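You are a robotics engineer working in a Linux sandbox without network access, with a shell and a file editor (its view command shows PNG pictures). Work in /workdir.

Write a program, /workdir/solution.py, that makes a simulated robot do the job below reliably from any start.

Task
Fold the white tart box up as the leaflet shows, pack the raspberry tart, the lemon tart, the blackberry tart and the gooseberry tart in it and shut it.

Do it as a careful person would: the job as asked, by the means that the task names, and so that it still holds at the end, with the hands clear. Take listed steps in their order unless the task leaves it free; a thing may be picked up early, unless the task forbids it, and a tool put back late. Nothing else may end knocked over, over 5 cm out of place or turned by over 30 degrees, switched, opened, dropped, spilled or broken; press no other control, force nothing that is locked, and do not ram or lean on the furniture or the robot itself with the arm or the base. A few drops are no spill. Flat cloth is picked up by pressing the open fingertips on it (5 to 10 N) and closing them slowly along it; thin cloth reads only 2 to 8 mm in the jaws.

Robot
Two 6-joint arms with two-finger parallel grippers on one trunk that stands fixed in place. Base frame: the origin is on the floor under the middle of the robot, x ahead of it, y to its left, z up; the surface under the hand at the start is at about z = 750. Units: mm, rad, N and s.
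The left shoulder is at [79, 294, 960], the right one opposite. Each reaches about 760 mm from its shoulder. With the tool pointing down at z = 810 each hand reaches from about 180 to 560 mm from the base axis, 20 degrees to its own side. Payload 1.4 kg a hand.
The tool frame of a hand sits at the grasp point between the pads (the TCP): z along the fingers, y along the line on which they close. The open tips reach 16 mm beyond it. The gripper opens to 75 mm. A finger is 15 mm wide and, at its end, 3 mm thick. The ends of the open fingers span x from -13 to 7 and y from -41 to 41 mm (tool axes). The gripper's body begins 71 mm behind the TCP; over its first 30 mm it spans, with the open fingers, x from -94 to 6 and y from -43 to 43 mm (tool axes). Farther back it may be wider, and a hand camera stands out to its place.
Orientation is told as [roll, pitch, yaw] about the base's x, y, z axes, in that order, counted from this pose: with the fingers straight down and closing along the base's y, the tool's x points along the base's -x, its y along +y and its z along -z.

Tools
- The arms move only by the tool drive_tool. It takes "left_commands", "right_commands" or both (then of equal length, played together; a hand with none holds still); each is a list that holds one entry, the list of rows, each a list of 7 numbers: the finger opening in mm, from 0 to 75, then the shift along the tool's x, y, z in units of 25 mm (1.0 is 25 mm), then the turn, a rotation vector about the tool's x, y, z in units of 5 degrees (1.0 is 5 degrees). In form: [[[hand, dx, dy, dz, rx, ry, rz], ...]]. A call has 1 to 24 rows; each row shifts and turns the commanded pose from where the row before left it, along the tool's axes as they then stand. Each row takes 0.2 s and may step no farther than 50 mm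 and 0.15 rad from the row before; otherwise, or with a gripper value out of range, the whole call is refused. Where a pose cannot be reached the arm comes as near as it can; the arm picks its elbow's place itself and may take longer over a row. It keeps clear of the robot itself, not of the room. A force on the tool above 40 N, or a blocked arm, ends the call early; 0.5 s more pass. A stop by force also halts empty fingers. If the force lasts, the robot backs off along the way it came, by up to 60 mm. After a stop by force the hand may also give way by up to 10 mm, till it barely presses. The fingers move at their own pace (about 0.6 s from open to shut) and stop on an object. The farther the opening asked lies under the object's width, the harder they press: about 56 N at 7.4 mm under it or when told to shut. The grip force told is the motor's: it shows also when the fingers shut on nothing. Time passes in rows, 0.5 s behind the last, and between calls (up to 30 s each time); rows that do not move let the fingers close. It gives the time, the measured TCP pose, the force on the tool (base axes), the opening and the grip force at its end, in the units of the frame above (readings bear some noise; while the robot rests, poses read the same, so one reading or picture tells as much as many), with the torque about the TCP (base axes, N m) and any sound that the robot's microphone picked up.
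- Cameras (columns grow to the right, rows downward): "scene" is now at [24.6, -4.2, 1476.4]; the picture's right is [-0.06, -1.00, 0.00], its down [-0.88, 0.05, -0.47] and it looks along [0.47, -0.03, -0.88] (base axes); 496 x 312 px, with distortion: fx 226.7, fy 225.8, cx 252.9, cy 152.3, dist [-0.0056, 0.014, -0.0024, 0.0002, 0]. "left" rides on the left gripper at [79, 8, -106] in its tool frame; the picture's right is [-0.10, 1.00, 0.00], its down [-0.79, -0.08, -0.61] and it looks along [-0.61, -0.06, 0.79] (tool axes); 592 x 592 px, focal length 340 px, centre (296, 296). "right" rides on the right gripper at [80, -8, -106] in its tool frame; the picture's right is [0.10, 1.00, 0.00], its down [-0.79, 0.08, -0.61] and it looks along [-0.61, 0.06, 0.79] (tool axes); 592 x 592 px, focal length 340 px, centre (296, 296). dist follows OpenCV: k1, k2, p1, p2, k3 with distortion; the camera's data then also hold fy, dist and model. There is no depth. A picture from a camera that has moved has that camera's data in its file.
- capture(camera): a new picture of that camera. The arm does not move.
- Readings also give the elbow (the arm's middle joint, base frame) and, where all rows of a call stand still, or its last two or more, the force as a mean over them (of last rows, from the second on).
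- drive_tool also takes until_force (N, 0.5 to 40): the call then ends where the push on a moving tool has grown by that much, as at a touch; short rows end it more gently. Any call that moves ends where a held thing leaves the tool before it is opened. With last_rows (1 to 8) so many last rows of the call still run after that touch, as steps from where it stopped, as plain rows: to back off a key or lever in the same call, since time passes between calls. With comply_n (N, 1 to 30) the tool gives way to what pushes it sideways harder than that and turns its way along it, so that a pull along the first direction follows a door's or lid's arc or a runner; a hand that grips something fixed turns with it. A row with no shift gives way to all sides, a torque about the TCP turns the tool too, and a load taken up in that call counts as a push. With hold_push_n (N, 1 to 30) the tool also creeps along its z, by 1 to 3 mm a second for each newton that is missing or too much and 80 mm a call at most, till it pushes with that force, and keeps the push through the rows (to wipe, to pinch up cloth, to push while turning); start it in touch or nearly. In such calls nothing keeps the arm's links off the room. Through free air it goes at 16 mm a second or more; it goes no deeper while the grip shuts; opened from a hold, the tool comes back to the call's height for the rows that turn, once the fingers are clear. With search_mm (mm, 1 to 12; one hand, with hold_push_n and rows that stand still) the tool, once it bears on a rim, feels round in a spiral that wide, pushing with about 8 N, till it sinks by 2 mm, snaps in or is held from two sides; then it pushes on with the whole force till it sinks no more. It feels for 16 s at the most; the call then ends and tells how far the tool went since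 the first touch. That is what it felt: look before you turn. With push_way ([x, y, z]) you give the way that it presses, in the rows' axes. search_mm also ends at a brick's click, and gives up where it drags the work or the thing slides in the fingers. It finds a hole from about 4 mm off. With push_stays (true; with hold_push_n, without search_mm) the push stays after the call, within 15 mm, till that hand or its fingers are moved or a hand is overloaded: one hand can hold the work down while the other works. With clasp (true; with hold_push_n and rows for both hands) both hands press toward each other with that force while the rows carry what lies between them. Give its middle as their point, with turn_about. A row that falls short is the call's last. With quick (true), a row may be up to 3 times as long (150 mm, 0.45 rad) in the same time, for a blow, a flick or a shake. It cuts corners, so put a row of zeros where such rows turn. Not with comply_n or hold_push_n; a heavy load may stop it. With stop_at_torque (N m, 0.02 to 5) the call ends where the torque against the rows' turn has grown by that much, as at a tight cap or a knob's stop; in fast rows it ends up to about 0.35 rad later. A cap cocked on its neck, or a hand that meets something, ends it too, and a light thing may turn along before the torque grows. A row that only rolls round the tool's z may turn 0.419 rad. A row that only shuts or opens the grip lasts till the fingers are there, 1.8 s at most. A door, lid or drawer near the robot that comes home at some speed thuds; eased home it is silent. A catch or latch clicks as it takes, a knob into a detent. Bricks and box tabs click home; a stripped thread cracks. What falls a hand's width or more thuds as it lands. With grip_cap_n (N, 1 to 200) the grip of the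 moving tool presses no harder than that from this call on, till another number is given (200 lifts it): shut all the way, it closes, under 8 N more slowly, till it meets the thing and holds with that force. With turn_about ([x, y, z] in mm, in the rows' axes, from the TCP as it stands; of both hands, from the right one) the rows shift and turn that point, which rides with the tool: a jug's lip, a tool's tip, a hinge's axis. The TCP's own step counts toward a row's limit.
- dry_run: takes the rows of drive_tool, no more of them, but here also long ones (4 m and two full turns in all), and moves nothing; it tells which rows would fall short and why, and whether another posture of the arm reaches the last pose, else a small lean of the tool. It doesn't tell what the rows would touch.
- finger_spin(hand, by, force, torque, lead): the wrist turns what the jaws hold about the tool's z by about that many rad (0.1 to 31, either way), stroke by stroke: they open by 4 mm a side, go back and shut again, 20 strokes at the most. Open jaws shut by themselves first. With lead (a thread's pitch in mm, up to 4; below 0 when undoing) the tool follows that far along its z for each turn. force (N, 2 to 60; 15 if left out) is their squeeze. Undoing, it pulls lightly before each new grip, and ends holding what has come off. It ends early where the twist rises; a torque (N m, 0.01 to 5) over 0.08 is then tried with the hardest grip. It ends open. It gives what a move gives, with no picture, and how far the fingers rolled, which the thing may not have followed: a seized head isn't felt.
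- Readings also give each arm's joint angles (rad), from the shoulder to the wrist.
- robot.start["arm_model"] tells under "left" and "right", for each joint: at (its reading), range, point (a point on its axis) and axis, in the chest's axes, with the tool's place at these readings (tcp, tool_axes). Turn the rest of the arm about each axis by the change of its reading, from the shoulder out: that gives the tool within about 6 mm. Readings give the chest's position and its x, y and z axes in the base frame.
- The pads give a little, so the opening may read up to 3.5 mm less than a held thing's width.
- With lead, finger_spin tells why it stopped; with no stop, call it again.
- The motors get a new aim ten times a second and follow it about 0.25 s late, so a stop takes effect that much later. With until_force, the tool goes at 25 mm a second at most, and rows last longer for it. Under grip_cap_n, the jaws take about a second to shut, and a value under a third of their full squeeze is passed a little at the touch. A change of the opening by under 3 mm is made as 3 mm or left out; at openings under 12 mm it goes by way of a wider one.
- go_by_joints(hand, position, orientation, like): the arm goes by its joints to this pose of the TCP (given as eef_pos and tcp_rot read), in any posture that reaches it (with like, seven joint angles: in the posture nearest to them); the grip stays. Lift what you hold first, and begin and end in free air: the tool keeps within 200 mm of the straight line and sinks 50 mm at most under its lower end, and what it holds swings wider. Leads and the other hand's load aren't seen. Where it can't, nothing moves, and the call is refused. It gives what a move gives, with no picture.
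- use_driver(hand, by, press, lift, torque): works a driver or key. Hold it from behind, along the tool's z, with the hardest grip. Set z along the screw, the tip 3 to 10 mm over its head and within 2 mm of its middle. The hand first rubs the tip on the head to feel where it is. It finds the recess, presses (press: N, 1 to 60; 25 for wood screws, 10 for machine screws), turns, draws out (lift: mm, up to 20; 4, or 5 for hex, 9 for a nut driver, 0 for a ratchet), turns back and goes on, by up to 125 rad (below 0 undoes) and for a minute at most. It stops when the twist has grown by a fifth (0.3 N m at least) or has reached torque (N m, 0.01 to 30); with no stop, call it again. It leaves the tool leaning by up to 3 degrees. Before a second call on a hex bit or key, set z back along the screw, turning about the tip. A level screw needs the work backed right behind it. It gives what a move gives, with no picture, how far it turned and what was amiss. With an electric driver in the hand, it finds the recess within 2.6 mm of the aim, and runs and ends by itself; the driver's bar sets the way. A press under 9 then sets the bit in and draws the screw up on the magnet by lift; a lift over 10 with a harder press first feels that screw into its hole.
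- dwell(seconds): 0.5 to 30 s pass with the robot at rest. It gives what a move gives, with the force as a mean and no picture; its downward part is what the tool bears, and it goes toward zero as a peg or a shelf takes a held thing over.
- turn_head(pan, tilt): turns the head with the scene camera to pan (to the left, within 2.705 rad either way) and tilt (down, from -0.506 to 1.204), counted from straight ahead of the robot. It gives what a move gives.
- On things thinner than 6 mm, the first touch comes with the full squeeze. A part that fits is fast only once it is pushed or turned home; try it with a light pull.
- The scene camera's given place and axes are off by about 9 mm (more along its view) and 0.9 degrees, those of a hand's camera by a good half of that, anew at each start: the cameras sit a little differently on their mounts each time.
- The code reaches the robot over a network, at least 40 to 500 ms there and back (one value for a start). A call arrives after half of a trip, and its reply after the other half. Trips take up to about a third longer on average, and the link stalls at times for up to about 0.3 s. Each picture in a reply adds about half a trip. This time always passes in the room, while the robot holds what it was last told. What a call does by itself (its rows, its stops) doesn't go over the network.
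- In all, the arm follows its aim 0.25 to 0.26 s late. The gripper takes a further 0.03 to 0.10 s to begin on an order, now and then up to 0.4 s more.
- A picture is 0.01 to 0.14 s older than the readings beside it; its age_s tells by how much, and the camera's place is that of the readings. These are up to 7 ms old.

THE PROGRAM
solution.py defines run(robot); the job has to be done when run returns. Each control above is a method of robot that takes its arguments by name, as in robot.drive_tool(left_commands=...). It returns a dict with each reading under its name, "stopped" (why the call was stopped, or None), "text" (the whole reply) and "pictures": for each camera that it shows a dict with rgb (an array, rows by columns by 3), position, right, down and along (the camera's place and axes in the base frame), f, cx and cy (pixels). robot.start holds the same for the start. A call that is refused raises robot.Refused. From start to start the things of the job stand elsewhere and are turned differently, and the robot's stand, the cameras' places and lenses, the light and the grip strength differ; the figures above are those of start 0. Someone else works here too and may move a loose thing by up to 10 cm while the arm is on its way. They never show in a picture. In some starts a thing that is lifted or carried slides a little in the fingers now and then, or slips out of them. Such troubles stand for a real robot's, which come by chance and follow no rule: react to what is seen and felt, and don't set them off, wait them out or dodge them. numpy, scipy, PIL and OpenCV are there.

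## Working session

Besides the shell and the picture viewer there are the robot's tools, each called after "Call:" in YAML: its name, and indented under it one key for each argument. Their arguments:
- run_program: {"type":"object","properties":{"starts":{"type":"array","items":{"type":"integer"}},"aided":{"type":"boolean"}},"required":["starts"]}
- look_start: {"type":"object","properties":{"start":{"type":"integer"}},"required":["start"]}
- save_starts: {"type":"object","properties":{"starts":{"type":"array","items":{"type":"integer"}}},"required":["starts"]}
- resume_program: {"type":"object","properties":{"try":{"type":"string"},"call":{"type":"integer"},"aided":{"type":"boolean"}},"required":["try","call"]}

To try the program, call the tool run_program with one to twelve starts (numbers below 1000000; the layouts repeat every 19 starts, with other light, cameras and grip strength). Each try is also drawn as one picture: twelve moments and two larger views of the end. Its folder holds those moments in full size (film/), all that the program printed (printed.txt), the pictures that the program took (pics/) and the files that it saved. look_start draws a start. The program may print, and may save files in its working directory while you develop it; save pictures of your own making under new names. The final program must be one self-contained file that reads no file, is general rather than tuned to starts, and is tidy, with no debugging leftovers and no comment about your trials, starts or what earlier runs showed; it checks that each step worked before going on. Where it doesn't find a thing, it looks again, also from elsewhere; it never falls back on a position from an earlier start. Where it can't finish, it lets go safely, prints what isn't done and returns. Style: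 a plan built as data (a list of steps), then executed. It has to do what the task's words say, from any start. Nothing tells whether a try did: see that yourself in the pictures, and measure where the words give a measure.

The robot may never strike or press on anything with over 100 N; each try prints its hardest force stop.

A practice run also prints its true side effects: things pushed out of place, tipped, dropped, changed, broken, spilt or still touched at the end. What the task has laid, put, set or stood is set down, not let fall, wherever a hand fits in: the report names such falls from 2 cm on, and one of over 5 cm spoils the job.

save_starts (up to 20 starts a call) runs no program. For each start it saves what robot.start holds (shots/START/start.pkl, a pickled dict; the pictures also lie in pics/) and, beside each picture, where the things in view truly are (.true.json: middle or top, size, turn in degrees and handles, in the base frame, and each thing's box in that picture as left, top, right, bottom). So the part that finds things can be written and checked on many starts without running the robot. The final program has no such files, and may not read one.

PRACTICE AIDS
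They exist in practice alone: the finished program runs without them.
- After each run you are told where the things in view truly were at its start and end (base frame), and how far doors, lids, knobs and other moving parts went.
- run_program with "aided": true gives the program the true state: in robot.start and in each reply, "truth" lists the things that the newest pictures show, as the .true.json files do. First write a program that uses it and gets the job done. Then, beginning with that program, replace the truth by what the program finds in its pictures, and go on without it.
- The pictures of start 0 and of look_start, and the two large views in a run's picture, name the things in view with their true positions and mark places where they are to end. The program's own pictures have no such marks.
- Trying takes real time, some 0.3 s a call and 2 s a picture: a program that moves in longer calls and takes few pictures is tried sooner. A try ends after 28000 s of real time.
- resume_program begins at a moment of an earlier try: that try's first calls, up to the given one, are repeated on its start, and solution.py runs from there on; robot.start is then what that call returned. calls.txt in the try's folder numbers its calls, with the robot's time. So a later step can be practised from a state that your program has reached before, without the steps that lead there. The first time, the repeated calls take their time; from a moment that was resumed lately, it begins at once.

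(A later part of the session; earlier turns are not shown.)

```bash
cd /workdir; sed -n 1,400p fin/8_steps.py
```

```text
# ---------------------------------------------------------------- getting ready


def find_tarts(rig, view):
    """Finds the baking sheet and the tarts that are not packed yet in the head's picture."""
    discs = [disc for disc in find_discs(view, np.array([420, 0]), 450, TABLE + RIM)
             if rig.room.depth[rig.room.cells(disc.middle)] > -20]

    def tarts_round(middle):
        near = [disc for disc in discs if np.linalg.norm(disc.middle - middle) < 135]
        return sum(max(likeness(disc, name) for disc in near) for name in FILLINGS)

    if rig.sheet is None:
        if not discs:
            raise Trouble("there are no tarts to be seen")
        rig.sheet = rig.room.sort_things(max((disc.middle for disc in discs), key=tarts_round), [])
        rig.tarts = {}
    seen = name_tarts(discs, dict.fromkeys(FILLINGS, rig.sheet) | rig.all_tarts())
    rig.tarts |= {name: middle for name, middle in seen.items() if name not in rig.packed}


def find_things(rig):
    """Finds the flat blank, the table and the tarts."""
    rig.park(*HANDS)
    for pan, swing in ((-0.1, 60), (-0.35, 180), (0.15, 180)):
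        rig.call("turn_head", pan=pan, tilt=1.1)
        rig.room = rig.eye = rig.sheet = None
        with suppress(Trouble):
            find_tarts(rig, rig.survey(reach=260, swing=swing))
            if len(rig.tarts) == len(FILLINGS):
                return
    raise Trouble("the blank and the four tarts are not all to be seen")


def viewpoints(rig, hand):
    """Six poses, all turned differently, from which a hand's camera sees the flat blank."""
    chance, foot = np.random.default_rng(1), rig.box.local(rig.arms[hand].chain.points[0])
    for spin in np.linspace(-80, 80, 6):
        options = []
        for x, y, lean, pitch, roll, slant, far in chance.uniform((-70, -170, 0, -10, -20, 17, 190),
                                                                 (70, 150, 25, 15, 20, 40, 320), (60, 7)):
            facing = np.degrees(np.arctan2(y - foot[1], x - foot[0]))
            rotation = attitude(facing, lean) @ DOWN @ about(EZ, spin) @ about(EX, roll) @ attitude(0, pitch)
            tip = np.array([x, y, 0]) - rotation @ (far * np.array([-sin(slant), 0, cos(slant)]) + CAMERA)
            if tip[2] > 55:
                options.append(Option(hand, far / 100, [Pose(tip, rotation, 75)]))
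        best = options[(np.minimum(rig.comfort([rig.box], options, 35)[0], 30) - [one.cost for one in options]).argmax()]
        yield best.poses[0]


def calibrate(rig):
    """Learns where the hands and cameras truly are, from pictures of the flat blank."""
    rig.eye = None
    rig.survey()
    guess = rig.box
    for hand in HANDS[::-1]:
        arm, pictures = rig.arms[hand], []
        arm.sightings, tints = [], []
        for pose in viewpoints(rig, hand):
            rig.travel(hand, pose)
            view = rig.view(hand)
            pictures.append(view.rgb)
            view.spread = np.repeat([0.05, 12.0], 3)
            fit = align(view, guess, rig.shape, 60, 12)
            view.pose, view.spread = fit.pose, np.repeat([0.1, 30.0], 3)
            fit = Fit(view, fit.box, rig.shape, [0.01] * 3).refine(4, 2, 2)
            if fit.share > 0.75 and fit.length > 250:
                arm.add_sighting(arm.joints(rig.reply), fit)
                tints.append((view.wood, view.white))
        pixels = find_finger_tips(pictures)
        arm.tips = None if pixels is None else ((view.focal, view.centre), pixels, rig.width(hand))
        rig.park(hand)
        if len(arm.sightings) < 3:
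            raise Trouble(f"the {hand} hand has seen too little of the blank")
        rig.tints[hand] = np.median(tints, 0)
    view = rig.survey()
    if rig.box.distance(guess) > 8:
        raise Trouble("the blank has moved")
    rig.box = fit_errors(list(rig.arms.values()), guess)
    view.spread = np.repeat([0.02, 12.0], 3)
    rig.eye = Fit(view, rig.box, rig.shape, [0.01] * 3).refine(30, 20, 12, 7, 4, 4).pose
    find_tarts(rig, rig.survey(reach=10, swing=2))


# ---------------------------------------------------------------- the sides


class Pinch:
    """A hand over a flat side wall, with one finger on the base and the other beyond the wall's edge."""

    def __init__(self, grip):
        panel = PANELS[grip.name]
        self.grip, self.out, self.axis, self.length = grip, panel.out, panel.axis, panel.length
        self.hinge = panel.hinge + panel.axis * grip.along + EZ * CARD / 2
        self.rotation = grip.on(Shape({grip.name: 90})).rotation

    def pose(self, inside, roll, width, height=0, press=0, jaws=None):
        """The inner tip stands so far inside the crease, and the hand is rolled about it."""
        tilt = about(self.axis, roll)
        return Pose(self.hinge - inside * self.out + height * EZ + tilt @ self.out * width / 2, tilt @ self.rotation,
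                    width if jaws is None else jaws, -press * EZ)

    def span(self, inside, angle, overlap):
        """Roll and opening for the wall at this angle, with its edge so far up the outer finger."""
        x, z = inside + self.length * cos(angle), self.length * sin(angle)
        width = np.sqrt(x * x + z * z - overlap * overlap)
        return np.degrees(np.arctan2(z, x) - np.arctan2(overlap, width)), width

    def biting(self, angle, overlap, width=None, out=0, jaws=0):
        """The upright hand with the wall's edge so far up its outer finger."""
        width = overlap / np.tan(np.radians(angle)) + CARD / sin(angle) if width is None else width
        edge = self.hinge + self.out * (self.length * cos(angle) + CARD / 2 * sin(angle))
        return Pose(edge + self.out * (out - width / 2) + EZ * (self.length * sin(angle) - CARD - overlap), self.rotation, jaws)


def pinch_options(rig, sides):
    options = []
    for side in sides:
        for grip in grips(side, (-45, -22, 0, 22, 45), (-12, 0, 12)):
            pinch = Pinch(grip)
            poses = [pinch.pose(20, 0, 75, 30), pinch.pose(20, -2, 75), pinch.pose(14, 34, 58),
                     grip.around(Shape({side: 50}), Shape({side: 90}), 50).back(45)]
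            if min(rig.shape.but({side: 0}).gap(pose.balls()[8:], family(side)) for pose in poses) > 3:
                cost = abs(grip.along) / 10 + abs(grip.lean) / 2
                options += [Option(hand, cost + (hand == "left") * 2, poses, pinch) for hand in HANDS]
    return options


def nick(rig, hand, pinch, angle):
    """Pinches a wall by its edge and rolls the hand, so that the crease keeps a first bend."""
    flat, press = angle < 5, 14
    roll, overlap, squeeze = (-2.2, 0, 13) if flat else (-0.5, pinch.length * sin(angle) + 0.5, 8)
    top = 38 + 1.2 * angle
    rig.go(hand, pinch.pose(20, roll, 75, 6), speed=6, rest=2)
    rig.glance(hand, 12, 3)
    rig.go(hand, pinch.pose(20, roll, 75, 5), rest=1)
    rig.settle(hand)
    rig.go(hand, pinch.pose(20, roll, 75), pinch.pose(20, roll, 75, press=press), speed=3, rest=2)
    press += np.clip(0.6 * (22 - rig.reply[hand + "_contact_force"][2]), -4, 6)
    closing = [pinch.pose(20 + flat * (width - 75) / 4, roll, width, press=press) for width in (72, 69, *range(68, 59, -1))]
    rig.go(hand, *closing[:2], speed=99, cap=200)
    rig.go(hand, *(pose.but(width=0) for pose in closing[2:]), speed=99, rest=2, cap=squeeze)
    width = rig.width(hand)
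    inside = width - pinch.length * cos(angle)
    if inside > 5:
        path = [pinch.pose(inside, early, width, 0, press, 0) for early in np.arange(roll, 3, 0.6)]
        path += [pinch.pose(inside, *pinch.span(inside, now, overlap), 0, press, 0) for now in np.arange(angle + 6, top + 1, 2)]
        rig.go(hand, *path, speed=99, rest=20)
        roll = pinch.span(inside, top, overlap)[0]
    inside = max(inside, 5)
    opening = np.linspace(rig.width(hand), 75, 5)[1:]
    rig.go(hand, *(pinch.pose(inside, roll, width, press=8) for width in opening), speed=99, cap=200)
    rig.go(hand, pinch.pose(inside, roll, 75), pinch.pose(inside, roll, 75, 8), pinch.pose(inside, 0, 75, 8),
           pinch.pose(20, 0, 75, 30), spin=5)
    rig.shape = rig.shape.but({pinch.grip.name: rest_after(top)})


def bite(rig, hand, pinch, angle):
    """Shuts the upright jaws on a wall that stands up a little, which draws it upright between them."""
    overlap, grip = pinch.length * sin(angle) - 4, pinch.grip
    width = overlap / np.tan(np.radians(angle)) + CARD / sin(angle)
    rig.go(hand, pinch.biting(angle, overlap, 75, 10, 75), speed=5, rest=1)
    rig.go(hand, pinch.biting(angle, overlap, width + 6, 3, width + 6), speed=4, rest=2, cap=200)
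    angles = [angle, angle, *np.arange(angle, 88.1, 2 if angle < 30 else 4)]
    rig.go(hand, *(pinch.biting(now, overlap) for now in angles), speed=99)
    rig.pause(4)
    rig.shape = rig.shape.but({grip.name: 50 if rig.width(hand) > 1 else angle})
    let_side_go(rig, hand, Grip(grip.name, grip.along, pinch.length - overlap, grip.lean, grip.flip))


def raise_side(rig, sides):
    """Brings the handiest of these side walls a stage further up."""
    options = pinch_options(rig, sides)
    if max(rig.shape[side] for side in SIDES) > 35:
        ground = np.r_[ON_TABLE * [1, 0.8, 1], [PANELS[sides[0]].out * 150]]
        arrange(rig, [options], (385, -225, -10), ground=ground)
    for i, option in enumerate(options):
        pinch = option.detail
        depth = rig.room.depth[rig.room.cells(rig.box.world(pinch.hinge + 57 * pinch.out))]
        options[i] = option._replace(cost=option.cost + 2 * max(0, 5 - depth) - rig.shape[pinch.grip.name])
    hand, _, poses, pinch = choose(rig, options)
    side = pinch.grip.name
    rig.park(OTHER[hand])
    rig.travel(hand, poses[0])
    rig.sight(hand)
    (bite if rig.shape[side] > 14.5 else nick)(rig, hand, pinch, rig.shape[side])
    rig.inspect({side: (0, 64)})


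def fold_side(rig, side):
    """Folds a side wall far over, so that it springs back upright."""
    stages = [rig.shape.but({side: angle}) for angle in (90, 120, 150, 88)]
    options = grip_options(rig.shape, grips(side, (-45, -20, 0, 20, 45), range(-40, 41, 10), 28), stages, 56)
    option = take_side_to(rig, options, (385, -230, -10) if side == "far side" else (360, -215, -20))
    hand, grip = option.hand, option.detail[0]
    lead(rig, hand, grip, stages[0], stages[2], 4, press=4)
    rig.pause(8)
    lead(rig, hand, grip, stages[2], stages[3], 7, press=2)
    leave(rig, hand, grip.on(stages[3]))
    rig.shape = rig.shape.but({side: 87} | dict.fromkeys(family(side)[1:], -14))
    rig.inspect({side: (44, 100)})


def stand_sides(rig, count):
    """Works on the side walls until so many of them stand."""
    for _ in range(10):
        low = sorted((side for side in SIDES if rig.shape[side] < 80), key=lambda side: -rig.shape[side])
        if len(low) <= len(SIDES) - count:
            return
        if rig.shape[low[0]] > 35:
            fold_side(rig, low[0])
        else:
            raise_side(rig, low)
    raise Trouble("the side wall does not stay up")


def ear_options(rig, ear):
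    """Holds on an ear from above. Where the fingers widen toward the crease, they keep farther from it."""
    side, up = PANELS[ear].parent, PANELS[ear].axis @ PANELS[PANELS[ear].parent].out
    top, depth, lean = (140, 35, 90) if "front" in ear else (149, 39, 80)
    stages = [rig.shape.but({side: 90, ear: angle}) for angle in (max(0, rig.shape[ear]), 45, 90, top, rest_after(top))]
    holds = [Grip(ear, 8 * up, 33, 90 * up, up), Grip(ear, 8 * up, depth, lean * up, -up)]
    return grip_options(rig.shape, holds, stages, 50)


def fold_ears(rig, ears):
    """Turns the ears in while the left hand keeps the blank from spinning."""
    ears = [ear for ear in ears if rig.shape[ear] < 60]
    pins = []
    for x, heading, lean in product((-55, 0, 55), range(45, 151, 15), (30, 48)):
        spot = Pose((x, 174, 4.5), about(EZ, heading) @ about(EY, lean) @ attitude(270))
        pins.append(Option("left", abs(x) / 30, [spot.but(shift=40 * EZ), spot]))
    arrange(rig, [ear_options(rig, ear) for ear in ears] + [pins], (390, -260, 0))
    pinned = None
    for ear in ears:
        option = choose(rig, ear_options(rig, ear))
        grip, stages = option.detail
        spot = beside(rig, [one._replace(cost=-6) if one.poses is pinned else one for one in pins], option)
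        if spot.poses is not pinned:
            rig.park("right")
            unpin(rig, "left")
            pin(rig, spot, 8)
            pinned = spot.poses
        take(rig, option)
        lead(rig, "right", grip, stages[0], stages[3], 5.5)
        rig.pause(7)
        lead(rig, "right", grip, stages[3], stages[4], 6)
        leave(rig, "right", grip.on(stages[4]), 30)
        rig.shape = rig.shape.but({ear: stages[4][ear]})
    unpin(rig, "left")
    rig.inspect(dict.fromkeys(ears, (-14, 14)))


# ---------------------------------------------------------------- the front and back walls


def tipping(first, wall, top):
    """The hand's way as it tips the box. It bears down only once it is over the wall, lest the box turn in the jaws."""
    panel, poses = PANELS[wall], []
    for share in np.linspace(0, 1, top // 5 + 1):
        tilt = about(panel.axis, -top * share)
        lift, press = np.interp(share, (0, 0.1, 0.55, 0.8), (0, 7, 7, 0)), np.interp(share, (0.7, 0.95), (0, 6))
        poses.append(Pose(panel.hinge + tilt @ (first.tip - panel.hinge) + lift * EZ, tilt @ first.rotation, 0, -press * EZ))
    return poses


def tip_box(rig, wall, top, side_angle, rest, hint):
    """Creases a wall by tipping the box onto it against the table."""
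    options = []
    for option in side_options(rig, ["near side"], range(-50, 51, 5)):
        grip = option.detail[0]
        path = tipping(grip.on(rig.shape.but({"near side": side_angle})), wall, top)
        lever = (PANELS[wall].hinge - path[0].tip) @ PANELS[wall].out
        if lever < 75 and Shape({}).gap(path[-1].balls()) > 4:
            options.append(Option(option.hand, option.cost + (lever - 45) / 4,
                                  option.poses[:3] + path[3::3] + path[-1:], (grip, path)))
    hand, _, _, (grip, path) = take_side_to(rig, options, hint, 0.04)
    rig.go(hand, path[0], spin=3)
    rig.go(hand, *path[:len(path) // 2], spin=4, speed=10)
    rig.go(hand, *path[len(path) // 2:], spin=4, speed=10)
    rig.pause(8)
    rig.go(hand, *path[::-1], spin=5, speed=15)
    leave(rig, hand, grip.on(rig.shape))
    rig.shape = rig.shape.but({wall: rest})
    rig.inspect({wall: (0, 60)})


def on_inner_wall(wall, top, inner, depth):
    """A point on the outside of the inner wall, and the way into it, with the three front creases at these angles."""
    shape = Shape({"front wall": wall, "wall top": top, "inner wall": inner})
    return shape.point("inner wall", (0, PANELS["inner wall"].hinge[1] + depth, 0)), shape.places["inner wall"][0][:, 2]


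def hemming(slope):
    """The left hand with its fingers pointing down and by slope toward the box's back."""
    return about(EX, -slope) @ attitude(0, 22)


def softening(wall):
    """The shut fingers raise the front wall, bend the wall top over the ears and draw it back to bend it further."""
    poses = []
    for *place, slope, force, down in (
            (wall - 10, 0, 0, 22, 50, 0, 0), (wall + 8, 1, 1, 24, 50, 1, 0), (68, 3, 3, 28, 50, 2, 0),
            (90, 6, 5, 30, 50, 2, 0), (90, 32, 10, 30, 45, 2, 0), (88, 58, 12, 28, 40, 2, 0), (80, 80, 10, 26, 35, 0, 4),
            (65, 95, 7, 26, 35, 0, 5), (50, 106, 4, 26, 35, 0, 6), (38, 114, 2, 26, 35, 0, 6)):
        spot, inward = on_inner_wall(*place)
        poses.append(Pose(spot - 2 * inward, hemming(slope), 0, force * inward - down * EZ))
    return [poses[0].but(shift=(0, 35, 60)), poses[0].but(shift=(0, 30, 12))] + poses


def closing():
    """The lower finger stands the front wall up; only then the upper one turns the inner wall down past the ears."""
    def pose(y, z, slope, width, force):
        return Pose((0, y, z) - hemming(slope)[:, 1] * width / 2, hemming(slope), width, -force * EY)

    poses = [pose(*row) for row in ((175, 34, 60, 50, 0), (145, 27, 60, 50, 0), (112, 29, 60, 50, 1), (93, 31, 58, 50, 2))]
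    for top, inner, depth, height in ((64, 2, 28, 31), (78, 3, 28, 31), (90, 8, 28, 30), (90, 32, 32, 24), (90, 58, 39, 16)):
        _, inside, above = on_inner_wall(90, top, inner, depth)[0] - (0, 93, height)
        poses.append(pose(93, height, np.degrees(np.arctan2(above, -inside)), np.hypot(inside, above), 1.5))
    return poses


def seat_tabs(rig, pinched):
    """Pinches the double wall. Rolling the jaws one way lifts the tabs over the base, and the other way sinks them."""
    rig.go("left", pinched, speed=2)
    rig.go("left", pinched.but(width=0), rest=4)
    for slope in (4, 12):
        if rig.width("left") > 13:
            rig.go("left", Pose(pinched.tip, hemming(slope)), spin=3, rest=3)
    doubled = rig.width("left") < 15
    rig.go("left", Pose(pinched.tip, hemming(-6)), spin=3, rest=10)
    for squeeze, lower in ((25, 0), (15, 0), (10, 1), (7, 2), (4, 3)):
        rig.go("left", pinched.but(width=0, shift=-lower * EZ), rest=5, cap=squeeze)
    rig.go("left", pinched.but(width=16, shift=-lower * EZ), rest=2, cap=200)
    rig.go("left", pinched.but(width=60), rest=2)
    rig.go("left", pinched.but(width=60, shift=58 * EZ), speed=12)
    if doubled and rig.clicks < 2:
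        top = pinched.but(tip=(0, 88, 51), width=4)
        rig.go("left", top.but(shift=12 * EZ), rest=3)
        rig.go("left", top, *(top.but(push=(0, sideways, -10)) for sideways in (0, 3, -3, 3, 0)), top, speed=4)
    rig.go("left", pinched.but(width=60, shift=83 * EZ), speed=12)


def hem(rig):
    """Turns the wall top and the inner wall over the ears and pinches them down until both tabs click."""
    soften, close = softening(min(rig.shape["front wall"], 50)), closing()
    pinched = Pose((0, 88, 16), hemming(-3), 12)
    work = Option("left", 0, soften + close + [pinched, pinched.but(shift=70 * EZ)])
    spots = [Pose((0, y, CARD), about(EX, lean) @ attitude(yaw))
             for y, yaw, lean in product((-45, -25), range(0, 360, 45), (0, 15, 30))]
    pins = [Option("right", 40 * (1 + spot.rotation[2, 2]), [spot.but(shift=75 * EZ), spot])
            for spot in spots if rig.shape.gap(spot.balls()[6:], ["base"]) > 10]
    arrange(rig, [[work], pins], (380, -185, -10), 0.08)
    rig.park("left")
    pin(rig, beside(rig, pins, work), 12)
    if rig.shape["front wall"] > 75:
        rig.travel("left", pinched.but(width=50, shift=60 * EZ))
        rig.go("left", pinched.but(width=50), speed=8, cap=200)
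    else:
        if rig.shape["wall top"] < 35:
            rig.travel("left", soften[0])
            rig.go("left", *soften[1:3], speed=8, cap=200)
            rig.go("left", *soften[3:], speed=4)
            rig.pause(7)
            free = soften[-1].but(push=np.zeros(3))
            rig.go("left", free, free.but(shift=(0, 15, 25)), free.but(shift=(0, 45, 40)), speed=6)
            rig.shape = rig.shape.but({"front wall": 44, "wall top": 66})
            rig.go("left", close[0].but(shift=15 * EZ), close[0], speed=12)
        else:
            rig.travel("left", close[0])
        rig.go("left", close[1], speed=8, cap=200)
        rig.go("left", *close[2:4], speed=4)
        rig.go("left", *close[4:], speed=3, spin=3)
        rig.pause(2)
    rig.shape = rig.shape.but(dict.fromkeys(("front wall", "far front ear", "near front ear", *SIDES), 89.5)
                              | {"wall top": 81, "inner wall": 99})
    seat_tabs(rig, pinched)
    unpin(rig, "right", 80)
    if rig.clicks < 2:
        raise Trouble("the tabs have not both clicked")


# ---------------------------------------------------------------- the lid's wings and flap

WINGS = {"near wing": (440, -200, -58), "far wing": (410, -160, -70)}


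def fold_flap(rig, name, top, hint, play=4):
    """Takes a wing or the flap by its faces and turns it to the angle top; the jaws go on by play."""
    shape, options = rig.shape, []
    toward_flap = np.sign(PANELS[name].axis @ -EY)
    alongs = [toward_flap * along for along in (-30, -5, 20, 40)] if toward_flap else (-45, 0, 45)
    candidates = grips(name, alongs, range(-60, 61, 12), 18 if top < 130 else 25)
    for ahead, raised in product((0, 15, 30), (-8, 0, 15, 30)):
        first = shape.but({name: shape[name] + ahead})
        last = shape.but({name: top, "back wall": shape["back wall"] + raised})
        stages = [first, blend(first, last, 0.5), last, shape.but({name: max(rest_after(top), first[name])})]
        beyond = last.but({name: top + play})
        options += [option._replace(poses=option.poses + [option.detail[0].on(beyond)], detail=(*option.detail, beyond))
                    for option in grip_options(shape, candidates, stages, 72, ahead / 8 + abs(raised) / 6)]
```

```bash
cd /workdir; sed -n 400,742p fin/8_steps.py
```

```text
                    for option in grip_options(shape, candidates, stages, 72, ahead / 8 + abs(raised) / 6)]
    arrange(rig, [options], hint, 0.015, BASE)
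    option = choose(rig, options)
    grip, stages, beyond = option.detail
    rig.park("left")
    take(rig, option)
    lead(rig, "right", grip, stages[0], beyond, 5)
    rig.pause(8)
    lead(rig, "right", grip, beyond, stages[3], 7)
    leave(rig, "right", grip.on(stages[3]), 30)
    rig.shape = rig.shape.but({name: rest_after(top)})
    rig.inspect({name: (0, 110)})


def fold_wing_in(rig, name):
    """Creases a wing as far as the hand can go over the lid, so that it stays square and clears the box's side."""
    fold_flap(rig, name, 152, WINGS[name], 12)


# ---------------------------------------------------------------- the tarts

SLOTS = {"raspberry": (34, -36), "lemon": (-34, -36), "blackberry": (34, 32), "gooseberry": (-34, 32)}
TART_LEANS = (0, 10, 20, 28, 36)
TART_GRIP, OVER_WALL, SHUTTING_PLACE = 2.5, 67, (410, -130, 0)


def at_tart(middle, yaw, lean, width):
    """The fingers on both sides of a tart's rim."""
    rotation = attitude(yaw, lean)
    return Pose(np.r_[middle[:2], RIM] + rotation @ [3, 0, 10], rotation, width)


def tart_options(rig, middle, others, width):
    """Ways to stand round a tart, clear of the card and of the other tarts; the details are the leans."""
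    choices = list(product(range(0, 360, 15), TART_LEANS))
    poses = [at_tart(middle, yaw, lean, width) for yaw, lean in choices]
    balls = np.array([pose.balls() for pose in poses])
    gaps = np.minimum(rig.shape.gap(balls + [0, 0, 5, 0]), rig.shape.gap(balls + [0, 0, 25, 0]))
    for other in others:
        beside_it = np.maximum(np.linalg.norm(balls[..., :2] - other[:2], axis=-1) - TART_RADIUS, 0)
        gaps = np.minimum(gaps, (np.hypot(beside_it, np.maximum(balls[..., 2] - RIM - 2, 0)) - balls[..., 3]).min(-1))
    return [Option(hand, max(0, 9 - gap) + lean / 10, [pose.but(shift=OVER_WALL * EZ), pose], lean)
            for (_, lean), pose, gap in zip(choices, poses, gaps) for hand in HANDS if gap > -1]


def pick_options(rig, name):
    """Ways to take a tart where it is, each with all that speaks against it."""
    tarts = {other: rig.box.local(middle) for other, middle in rig.all_tarts().items()}
    middle = tarts.pop(name)
    options = tart_options(rig, middle, tarts.values(), 74) or tart_options(rig, middle, tarts.values(), 62)
    if not options:
        raise Trouble(f"there is no room round the {name} tart")
    outward = middle - rig.box.local(rig.sheet)
    outward /= np.linalg.norm(outward[:2])
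    high = rig.comfort([rig.box], [option._replace(poses=option.poses[:1]) for option in options], 5)[0]
    comfort = np.minimum(high, rig.comfort([rig.box], options, -30)[0])
    return [option._replace(cost=option.cost + AT_EASE - min(room, AT_EASE)
                            + 6 * abs(np.prod(outward @ option.poses[1].rotation @ [[0, 1], [1, 0], [0, 0]])))
            for option, room in zip(options, comfort)]


def place_options(rig, name, picks):
    """Ways to set a tart in its place, each burdened with the best way to take it with that hand and lean."""
    others = [rig.packed.get(other, np.r_[SLOTS[other], RIM]) for other in SLOTS
              if other in rig.packed or list(SLOTS).index(other) < list(SLOTS).index(name)]
    shifts = plan_grid((0, 0), 8, 2, RIM).reshape(-1, 3)
    spots = shifts + np.r_[SLOTS[name], 0]
    crowding = sum(np.maximum(0, 66 - np.linalg.norm(spots - other, axis=1)) ** 2 for other in others)
    spot = spots[(crowding + 0.4 * (shifts ** 2).sum(1)).argmin()]
    burden = {(option.hand, option.detail): option.cost for option in sorted(picks, key=lambda option: -option.cost)}
    return [option._replace(cost=option.cost + burden[option.hand, option.detail])
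            for option in tart_options(rig, spot, others, 62) if burden.get((option.hand, option.detail), np.inf) < 30]


def route(pick, place):
    """The way of a tart: low over the table, and just over the wall near the box."""
    poses = [pick.toward(place, share) for share in np.linspace(0, 1, 12)]
    return [pose.but(width=0, shift=EZ * np.interp(np.abs(pose.tip[:2]).max(), (140, 180), (OVER_WALL, 34)))
            for pose in poses]


def best_route(rig, name):
    picks = pick_options(rig, name)
    places = place_options(rig, name, picks)
    if not places:
        raise Trouble(f"the {name} tart is out of reach")
    options = []
    for i in np.argsort(-rig.worth([rig.box], places)[0])[:12]:
        place = places[i]
        alike = sorted((pick for pick in picks if (pick.hand, pick.detail) == (place.hand, place.detail)),
                       key=lambda pick: pick.cost)[:8]
        for pick in alike:
            way = route(pick.poses[1], place.poses[1])
            turning = np.linalg.norm(rotvec(way[0].rotation.T @ way[-1].rotation))
            gap = rig.shape.gap(np.array([pose.but(width=55).balls() for pose in way])).min()
            options.append(Option(place.hand, place.cost + pick.cost - alike[0].cost + turning + 2 * max(0, 12 - gap),
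                                  way + place.poses[1:], (pick.poses[1], place.poses[1])))
    return options[rig.worth([rig.box], options, -20)[0].argmax()]


def spot_tarts(rig, hand, near):
    """The tarts that a hand's camera sees about this point, in the box frame as that hand has it."""
    view, offset, discs = rig.view(hand), rig.arms[hand].offset, []
    for disc in find_discs(view, rig.box.world(near) - offset, 130, TABLE + RIM - offset[2]):
        middle, roundness = centred(view, disc.middle)
        if roundness > 0.35:
            discs.append(disc._replace(middle=middle + offset))
    return {name: rig.box.local(middle) for name, middle in name_tarts(discs, rig.all_tarts()).items()}


def follow_tart(rig, hand, name):
    """Looks at a tart from above; says how far it is from where it was thought to be."""
    middle = rig.box.local(rig.tarts[name])
    seen = spot_tarts(rig, hand, middle).get(name)
    if seen is None:
        raise Trouble(f"the {name} tart is not where it should be")
    rig.tarts[name] = rig.box.world(seen)
    if np.abs(seen[:2] - SLOTS[name]).max() < 12:
        rig.packed[name] = seen
    return (seen - middle) * [1, 1, 0]


def make_ready(rig):
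    """Slides the box to where the tarts can be set in and, if one place serves for both, the lid be shut."""
    find_tarts(rig, rig.survey())
    demands = [place_options(rig, name, pick_options(rig, name)) for name in FILLINGS if name not in rig.packed]
    demands = [options for options in demands if options]
    place = best_place(rig, demands + lid_demands(rig), SHUTTING_PLACE, 0.03, BASE)
    if min(rig.worth([place], options).max() for options in demands) < 5:
        place = best_place(rig, demands, SHUTTING_PLACE, 0.02, BASE)
    bring(rig, place)


def pack(rig, name):
    """Takes a tart gently by its rim and sets it in its place in the box."""
    rig.tarts[name] = rig.all_tarts()[name]
    rig.packed.pop(name, None)
    find_tarts(rig, rig.survey())
    rig.inspect({})
    hand, _, _, (pick, place) = best_route(rig, name)
    rig.park(OTHER[hand])
    rig.travel(hand, pick.but(shift=(OVER_WALL + 15) * EZ))
    for height, most in ((50, 25), (24, 12)):
        shift = follow_tart(rig, hand, name)
        if name in rig.packed:
            return
        if np.linalg.norm(shift) > most:
            raise Trouble(f"the {name} tart has moved")
        pick = pick.but(shift=shift)
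        rig.go(hand, pick.but(shift=height * EZ), speed=10, rest=1)
    rig.settle(hand, within=3)
    rig.go(hand, pick, speed=6, rest=1)
    rig.go(hand, pick.but(width=pick.width - 6), rest=1, cap=TART_GRIP)
    rig.go(hand, pick.but(width=0), rest=14)
    if not 36 < rig.width(hand) < 55:
        raise Trouble(f"the {name} tart is not in the jaws")
    carry_tart(rig, hand, name, pick, place)
    follow_tart(rig, hand, name)
    if name not in rig.packed:
        raise Trouble(f"the {name} tart is not in its place")


def carry_tart(rig, hand, name, pick, place):
    """Takes the tart in the jaws to the box; if that goes wrong while it is still held, it is put back."""
    arm, way, box = rig.arms[hand], route(pick, place), rig.box
    arm.holding = True
    try:
        rig.go(hand, way[0], speed=7)
        rig.go(hand, *way, speed=16, spin=5, rest=1)
        if not rig.glance(hand):
            rig.go(hand, way[-1].but(shift=55 * EZ), speed=12, rest=1)
            rig.sight(hand, 110, 25)
            rig.go(hand, way[-1].but(shift=55 * EZ), way[-1], speed=12)
        set_down(rig, hand, place)
    except Trouble:
        rig.pause(2)
        if arm.holding and rig.width(hand) > 36:
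            way = [pose.seen_from(rig.box, box) for pose in way]
            reached = np.argmin([np.linalg.norm(pose.tip - rig.goal(hand).tip) for pose in way])
            rig.go(hand, *way[reached::-1], speed=16, spin=5)
            set_down(rig, hand, pick.seen_from(rig.box, box))
        raise
    finally:
        rig.tarts[name] = rig.box.world(np.r_[rig.goal(hand).tip[:2], RIM])


def set_down(rig, hand, pose):
    """Lowers the tart in the jaws to this pose, lets it go and rises."""
    held = pose.but(width=0)
    rig.go(hand, held.but(shift=(rig.goal(hand).tip[2] - pose.tip[2]) * EZ), held.but(shift=30 * EZ), speed=8, rest=1)
    rig.settle(hand, within=4)
    rig.go(hand, held.but(shift=8 * EZ), speed=6)
    rig.arms[hand].holding = False
    rig.go(hand, held, speed=3, rest=2)
    rig.go(hand, pose.but(width=62), rest=8)
    rig.go(hand, pose.but(width=62, shift=(OVER_WALL + 15) * EZ), speed=10, rest=1, cap=200)


def check_tarts(rig):
    """Looks into the box once more; a tart that is not seen in its place is seen to."""
    rig.inspect({})
    lookouts = [Option(hand, lean / 10, [at_tart(np.zeros(2), yaw, lean, 75).but(shift=130 * EZ)])
                for hand, yaw, lean in product(HANDS, range(0, 360, 30), TART_LEANS)]
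    hand, _, (pose,), _ = choose(rig, [option for option in lookouts if rig.shape.gap(option.poses[0].balls()) > 25])
    rig.park(OTHER[hand])
    rig.travel(hand, pose)
    seen = spot_tarts(rig, hand, np.zeros(3))
    for name in FILLINGS:
        if name not in seen or np.abs(seen[name][:2] - SLOTS[name]).max() > 20:
            pack(rig, name)


# ---------------------------------------------------------------- the lid


def slanted(slope, sideways, yaw):
    """A hand whose fingers point down and by slope toward the box's front."""
    return about(EX, slope) @ about(EY, -sideways) @ attitude(yaw)


def lid_options(rig):
    """Ways for a finger tip to raise the lid from behind and bring it over until the wings are between the sides."""
    wall, lid = rig.shape["back wall"], max(rig.shape["lid"], 0)
    rows = [(wall - 8, 0, 152, 0), (wall + 10, 3, 160, 0.1), (65, 8, 160, 0.3), (90, 12, 152, 0.5), (91, 30, 135, 0.6),
            (91, 48, 120, 0.7), (91, 62, 122, 0.8)]
    stages = [rig.shape.but({"back wall": np.clip(back, wall - 8, 91), "lid": max(over, lid)}) for back, over, _, _ in rows]
    options = []
    for yaw, first, middle, sideways in product(range(0, 360, 45), (60, 70), (30, 45), (0, 25, 40)):
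        slopes = np.interp([row[3] for row in rows], (0, 0.5, 1), (first, middle, 30))
        poses = [Pose(stage.point("lid", (0, PANELS["lid"].hinge[1] - row[2], -2)), slanted(slope, sideways, yaw))
                 for stage, row, slope in zip(stages, rows, slopes)]
        gap = min(stage.gap(pose.but(shift=-4 * stage.places["lid"][0][:, 2]).balls()) for stage, pose in zip(stages, poses))
        if gap > -4:
            options.append(Option("right", (70 - first + 45 - middle) / 10, [poses[0].back(50)] + poses))
    return options


def stop_options(rig, hand, spot, slopes, way_in, lids):
    """Ways to stand two finger tips against a wall from outside, clear of the lid at these angles."""
    options, stages = [], [rig.shape.but({"back wall": 90, "lid": lid, "flap": 55}) for lid in lids]
    for slope, yaw in product(slopes, (90, 270)):
        pose = Pose(spot, slanted(slope, 0, yaw), 50)
        gap = min(stage.gap(pose.balls()[8:]) for stage in stages)
        if gap > 8:
            options.append(Option(hand, max(0, 20 - gap) / 2, [pose.but(shift=shift) for shift in way_in] + [pose]))
    return options


def tuck_options():
    """Ways for the lower finger to land on the flap, push it behind the front wall and take the lid down."""
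    options = []
    for sideways, yaw in product((-30, -15, 0, 15, 30, 45), (0, 180)):
        poses = [Pose((0, y, z) - about(EX, -25) @ EY * 22.5, slanted(-25, sideways, yaw), 45)
                 for y, z in ((95, 150), (95, 77), (88, 77), (81, 77), (75, 77), (77, 58), (80, 105))]
        options.append(Option("left", abs(sideways) / 5, poses))
    return options


def lid_demands(rig):
    return [lid_options(rig), tuck_options(),
            stop_options(rig, "left", (0, 96, 34), (-57, -54, -45, -38), [(0, 15, 30), (0, 8, 0)], (48, 55, 62)),
            stop_options(rig, "right", (0, -97, 38), (25, 35, 45), [(0, -35, 30), (0, -28, 0)], (78,))]


def see_lid(rig):
    """Finds how the lid stands: roughly with the head's camera, then from nearby."""
    rig.park(*HANDS)
    view, loose = rig.view("scene"), min(rig.shape["flap"], 58)
    states = [(30, 0, loose), (35, 25, loose), (50, 45, loose), (70, 45, loose), (86, 50, loose), (86, 68, loose),
              (87, 83, 100), (88, 92, 92)]
    guesses = [rig.shape.but(dict(zip((*HINGES, "flap"), state))) for state in states]
    fit = max((align(view, rig.box, guess, 70, 20) for guess in guesses), key=Fit.support)
    rig.box, rig.shape = fit.box, fit.shape
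    rig.inspect({name: (rig.shape[name] - 20, min(rig.shape[name] + 20, 96)) for name in HINGES})


def lower_lid(rig):
    """Brings the lid over with one hand while the other keeps the box from sliding, and guides the flap in."""
    lids, tucks, fronts, backs = demands = lid_demands(rig)
    if min(rig.worth([rig.box], options).max() for options in demands) < 5:
        arrange(rig, demands, SHUTTING_PLACE, 0.06, BASE)
    tuck = choose(rig, tucks)
    lid = beside(rig, lids, tuck._replace(poses=tuck.poses[:2]), slice(-1, None))
    front, back = beside(rig, fronts, lid), beside(rig, backs, tuck)
    rig.park("right")
    rig.travel("left", front.poses[0])
    rig.glance("left")
    rig.go("left", *front.poses, speed=6)
    raise_lid(rig, lid.poses)
    rig.go("left", front.poses[-1].but(shift=(0, 45, 20)))
    rig.travel("left", tuck.poses[0])
    rig.go("left", tuck.poses[1], speed=8, rest=2)
    if rig.lag("left") > 14:
        raise Trouble("the flap is not where it should be")
    rig.shape = rig.shape.but({"lid": 75})
    rig.go("right", lid.poses[-1].but(shift=(0, -30, 30)))
    rig.travel("right", back.poses[0])
    rig.go("right", *back.poses[1:], speed=8)
    for pose in tuck.poses[2:5]:
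        rig.go("left", pose.but(push=-3 * EY), speed=4, rest=2)
    rig.go("left", tuck.poses[5], speed=6, rest=2)
    rig.go("right", *back.poses[::-1], speed=8)
    rig.go("left", tuck.poses[6], speed=6)
    rig.shape = rig.shape.but({"back wall": 87, "lid": 84, "flap": 100})


def raise_lid(rig, poses):
    """Pushes the lid up and over with the right hand; lets it down again if a wing catches."""
    rig.travel("right", poses[0])
    rig.go("right", *poses[1:-2], speed=8, spin=4)
    for count in (len(poses) - 1, len(poses)):
        rig.go("right", poses[count - 1], speed=8, spin=4, rest=2)
        if rig.lag("right") > 13:
            rig.go("right", *poses[:count][::-1], speed=12, spin=5)
            rig.shape = rig.shape.but(dict.fromkeys(WINGS, 80))
            raise Trouble("a wing has caught on the box's side")
    rig.shape = rig.shape.but({"back wall": 90, "lid": max(62, rig.shape["lid"])})


def press_lid(rig):
    """Presses the lid down level with a finger tip."""
    above = choose(rig, tuck_options()).poses[-1].but(tip=(0, 62, 95), width=0)
    level = above.but(tip=(0, 62, 52))
    rig.travel("left", above)
    rig.go("left", level, speed=5, rest=2)
    rig.go("left", level.but(push=-3 * EZ), rest=6)
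    rig.go("left", level.but(shift=13 * EZ), speed=5)
    rig.go("left", above.but(tip=(0, 90, 130)))
    rig.shape = rig.shape.but({"lid": 92, "flap": 92})


def shut_lid(rig):
    """Shuts the lid from wherever it stands, and looks whether it has stayed shut."""
    see_lid(rig)
    if rig.shape["flap"] < 80:
        for name in WINGS:
            if rig.shape[name] < 82:
                fold_wing_in(rig, name)
        lower_lid(rig)
        see_lid(rig)
    if rig.shape["flap"] >= 80:
        press_lid(rig)
        see_lid(rig)
```

```bash
cd /workdir; ls tries 2>/dev/null | tail -3; ls | head -100 | tr '\n' ' '; ./N 106 420 434; cat pv.py
```

```text
L N NOTES.md S ar.py b.py core.py crease.py crease_old.py crop.py devf.py dry.py ed.py errfit.py ev.py exp.py exp_law.py fake.py fin fin_087 fin_091 fin_094 fin_102 fitall.py fits.pkl hem.py jq.py k2.py k3.py k4.py k5.py k6.py k7.py k8.py k9.py kfit.py l2 last.py lay.py ld.py lg lib0.py lib1.py m1.py m2.py m3.py m4.py m5.py m6.py m7.py maps.py mk.sh mkx.py mont.py old_vision.py ov.py pics pv.py q.py rm.py runs s1.py s10.py s2.py s3.py s4.py s5.py s6.py s7.py s8.py s9.py shots sim.py smoke.py solution.py src start0 t1.py t10.py t2.py t3.py t4.py t5.py t6.py t7.py t8.py t9.py tartpics.py tints.pkl tq.py tt.py tt2.py tt3.py tt4.py tt5.py tt6.py tt7.py tt8.py u1.py v #420 l g[82,201,62] e[0,-2,0] w75 G0 F[0,0,2] B[354,-69,6] BW30 FBe87 FFe90 FL54 FS91 FW90 FWg88 IW98 LID10 NBe87 NFe90 NS91 NW85 WT81
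* spot_tarts b[83,197]/[86,197,13] g[93,282]/[98,282,13]
#422 l g[81,200,36] e[1,-2,-3] w75 G0 F[-1,1,1]
#423 l g[81,200,12] e[1,-2,-2] w75 G0 F[-2,1,2]
#424 l g[81,200,12] e[2,-2,-3] w66 G0 F[0,-1,1]
#425 l g[81,200,12] e[2,-2,-4] w36 G4 F[-4,2,1]
#426 l g[81,200,46] e[2,-2,-3] w36 G6 F[0,0,-3]
#427 l g[36,34,78] e[2,0,-4] w36 G6 F[1,-2,1]
= #428 hand r15 share0.98 len728 moved[3,-7,0] err[8,10,1] cam[0,1,4] FL=89/54
#429 l g[36,34,42] e[2,-1,-3] w36 G6 F[0,0,2]
#430 l g[36,34,20] e[1,-1,-2] w36 G6 F[0,1,2]
#431 l g[36,34,12] e[1,0,-2] w36 G6 F[1,-1,3]
#432 l g[36,34,12] e[2,0,-2] w61 G0 F[-1,2,1]
#433 l g[36,34,94] e[1,0,-5] w61 G0 F[0,0,-2]
* spot_tarts r[31,-31]/[32,-34,12] l[-35,-30]/[-33,-34,12] b[37,32]/[37,27,12]
== 17 pack the gooseberry tart #434 t1139
"""pv.py size cols RUN/START:n,n ...: recorded pictures"""
import sys,pickle,glob,cv2,numpy as np
t=[]; S=int(sys.argv[1])
for a in sys.argv[3:]:
    r,ns=a.split(':'); ns=list(map(int,ns.split(','))); f=open(sorted(glob.glob('/workdir/runs/'+r.replace('/','_start')+('' if '/' in r else '*')+'/rec.pkl'))[-1],'rb')
    while True:
        try: o=pickle.load(f)
        except EOFError: break
        if o['control']=='view' and o['n'] in ns:
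            im=cv2.imdecode(o['png'],1)[...,::-1]; im=cv2.resize(im,(S,S*im.shape[0]//im.shape[1]),interpolation=cv2.INTER_AREA); c=np.zeros((S,S,3),np.uint8); c[:len(im)]=im
            cv2.putText(c,f"{r}#{o['n']}",(4,16),0,.5,(0,0,255),1); t.append(c)
n=int(sys.argv[2]); t+=[t[0]*0]*(-len(t)%n); cv2.imwrite('/workdir/v/a.png',np.vstack([np.hstack(t[i:i+n]) for i in range(0,len(t),n)]))
```

```bash
cd /workdir; ./N 106 466 511 | cut -c1-220
```

```text
#466 r g[-175,-325,180] e[-2,-1,3] w75 G0 F[-3,2,-2] B[354,-69,6] BW30 FBe87 FFe90 FL54 FS91 FW90 FWg88 IW98 LID10 NBe87 NFe90 NS91 NW85 WT81
#467 l g[0,111,64] e[1,5,-7] w50 G0 F[0,0,2]
= #468 hand r15 share1.00 len428 moved[-2,-1,1] err[4,13,3] cam[0,0,-1] BW=17/30
#469 l g[0,96,34] e[3,1,-3] w50 G0 F[-3,2,3]
#470 r g[-32,-305,109] e[-3,0,0] w0 G41 F[-1,0,1]
#472 r g[0,-24,168] e[-1,-2,1] w0 G41 F[-1,-2,3] BW90 LID30
#473 r g[0,-3,132] e[10,-3,13] w0 G40 F[0,-6,5] B[364,-61,8] BW91 LID41 NS90 NW84
#475 r g[-32,-305,109] e[1,-5,0] w0 G41 F[1,4,2] B[364,-63,8] LID17 NBe88 NW83
!! shut the lid: a wing has caught on the box's side
#476 l g[6,100,28] e[4,1,-1] w64 G0 F[-3,2,2] B[364,-64,8]
#477 l g[5,137,78] e[5,-1,-1] w64 G0 F[-1,-1,-2]
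#478 r g[-33,-308,111] e[0,-3,0] w60 G0 F[2,1,1]
#479 r g[-62,-340,147] e[0,-6,-9] w60 G0 F[1,-2,-3]
#480 l g[-58,470,180] e[7,3,-4] w75 G0 F[0,1,-2] BW43 FBe88
#481 r g[-178,-321,180] e[-1,0,1] w75 G0 F[2,-3,1]
= #482 scene r140 share0.97 len2412 moved[25,5,0] err[19,13,1] cam[0,0,3] FS=99/91 BW=32/43 LID=28/17 FWg=81/88 FL=63/54
#483 r g[0,-162,213] e[-4,-4,3] w75 G0 F[-5,0,-1] BW54 FL56 LID21
= #484 hand r20 share1.00 len344 moved[-10,6,0] err[9,20,1] cam[1,0,0] BW=82/54 LID=27/21 FWg=80/88 FL=52/56
#485 r g[-195,-330,180] e[-1,-4,0] w75 G0 F[4,-2,1] BW43 LID17
! travel gap right 4
#487 r g[-26,-119,172] e[-5,-9,5] w75 G0 F[-1,-2,5] B[363,-60,10] BW2 FL91 LID78
= #488 hand r45 share0.83 len812 moved[-1,-8,3] err[19,-7,2] cam[0,0,-3] BW=48/1 LID=33/79 FWg=81/88 FL=51/90
* see_lid [48,33,51] FL90 LID79
* best_place [382,-67,12]->[380,-300,-42] hint(440, -200, -58) worth[-4] space-20 8s
* choose right comfort64 cost1 near side al20 lean0 f-1
#489 r g[-85,20,91] e[-1,-5,5] w56 G0 F[0,0,2] B[347,-63,8] BW11
= #490 hand r25 share0.97 len468 moved[-25,13,-3] err[10,10,2] cam[1,-1,-1] BW=41/11 LID=33/79 FWg=81/88 FL=51/90
#491 r g[-85,20,36] e[0,-4,3] w56 G0 F[-1,0,2]
#492 r g[-86,20,36] e[1,-2,2] w2 G53 F[4,3,2] B[348,-63,7] NS89
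#493 r g[-56,-167,36] e[2,-4,1] w2 G53 F[-3,0,0] B[372,-311,-44]z754 LID40
#494 r g[-85,20,36] e[4,-2,1] w2 G53 F[-3,-3,1] B[372,-312,-44] NS90
#495 r g[-84,20,91] e[2,-1,1] w40 G0 F[0,0,-3]
= #496 hand r40 share1.00 len356 moved[7,0,0] err[15,12,2] cam[0,0,0] BW=48/11 LID=33/40 FWg=81/88 FL=51/90
* choose right comfort-2 cost4 near wing al5 lean-48 f-1
#497 r g[-92,-84,181] e[3,5,-6] w72 G0 F[-1,1,-2] FL59
= #498 hand r25 share0.87 len516 moved[-12,-18,0] err[3,-6,2] cam[0,1,1] BW=33/11 LID=33/40 FWg=81/88 FL=51/59
#499 r g[-86,-114,135] e[0,-4,2] w72 G0 F[-1,0,2]
#500 r g[-86,-114,135] e[1,-3,1] w0 G36 F[2,2,0] B[372,-312,-43] NW84
!! shut the lid: the near wing is not in the jaws
#501 r g[-85,-117,136] e[1,-2,1] w60 G0 F[1,2,0]
#502 r g[-90,-93,199] e[1,0,1] w60 G0 F[1,0,-2]
! travel gap right -10
#503 r g[-54,-157,180] e[3,-5,0] w75 G0 F[-3,-1,-1]
= #504 scene r140 share0.96 len1104 moved[18,18,1] err[21,12,2] cam[0,0,1] BW=99/11 LID=3/40 FWg=81/88 FL=100/59
! travel gap right -9
#505 r g[-94,-2,201] e[2,-2,0] w75 G0 F[-1,-4,-2]
= #506 hand r20 share0.97 len804 moved[-5,-2,0] err[15,10,2] cam[0,0,3] BW=29/11 LID=3/40 FWg=80/88 FL=98/59
! travel gap right -9
#507 r g[-56,-177,180] e[-1,-3,1] w75 G0 F[2,1,1]
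! travel gap right -11
#509 r g[-60,42,130] e[1,-3,2] w75 G0 F[0,1,2]
= #510 hand r45 share0.86 len920 moved[-4,5,1] err[8,19,3] cam[0,0,-1] BW=86/11 LID=94/40 FWg=80/88 FL=94/59
* see_lid [86,94,94]
* choose left comfort61 cost9 z[71,-30,-64] x[-71,-30,-64] at[0,60,115]
! travel gap left -39
!#511 left hand out of reach, approached as far as the arm can: row 22 (row 22: the arm would meet the other arm; short by 9.0 mm and 0.017 rad)
#511 l g[-11,133,101] e[0,0,0] w0 G38 F[-8,2,1]
!! shut the lid: the left arm is in the robot's own way
!! CRASH
== end #511 t1348
```

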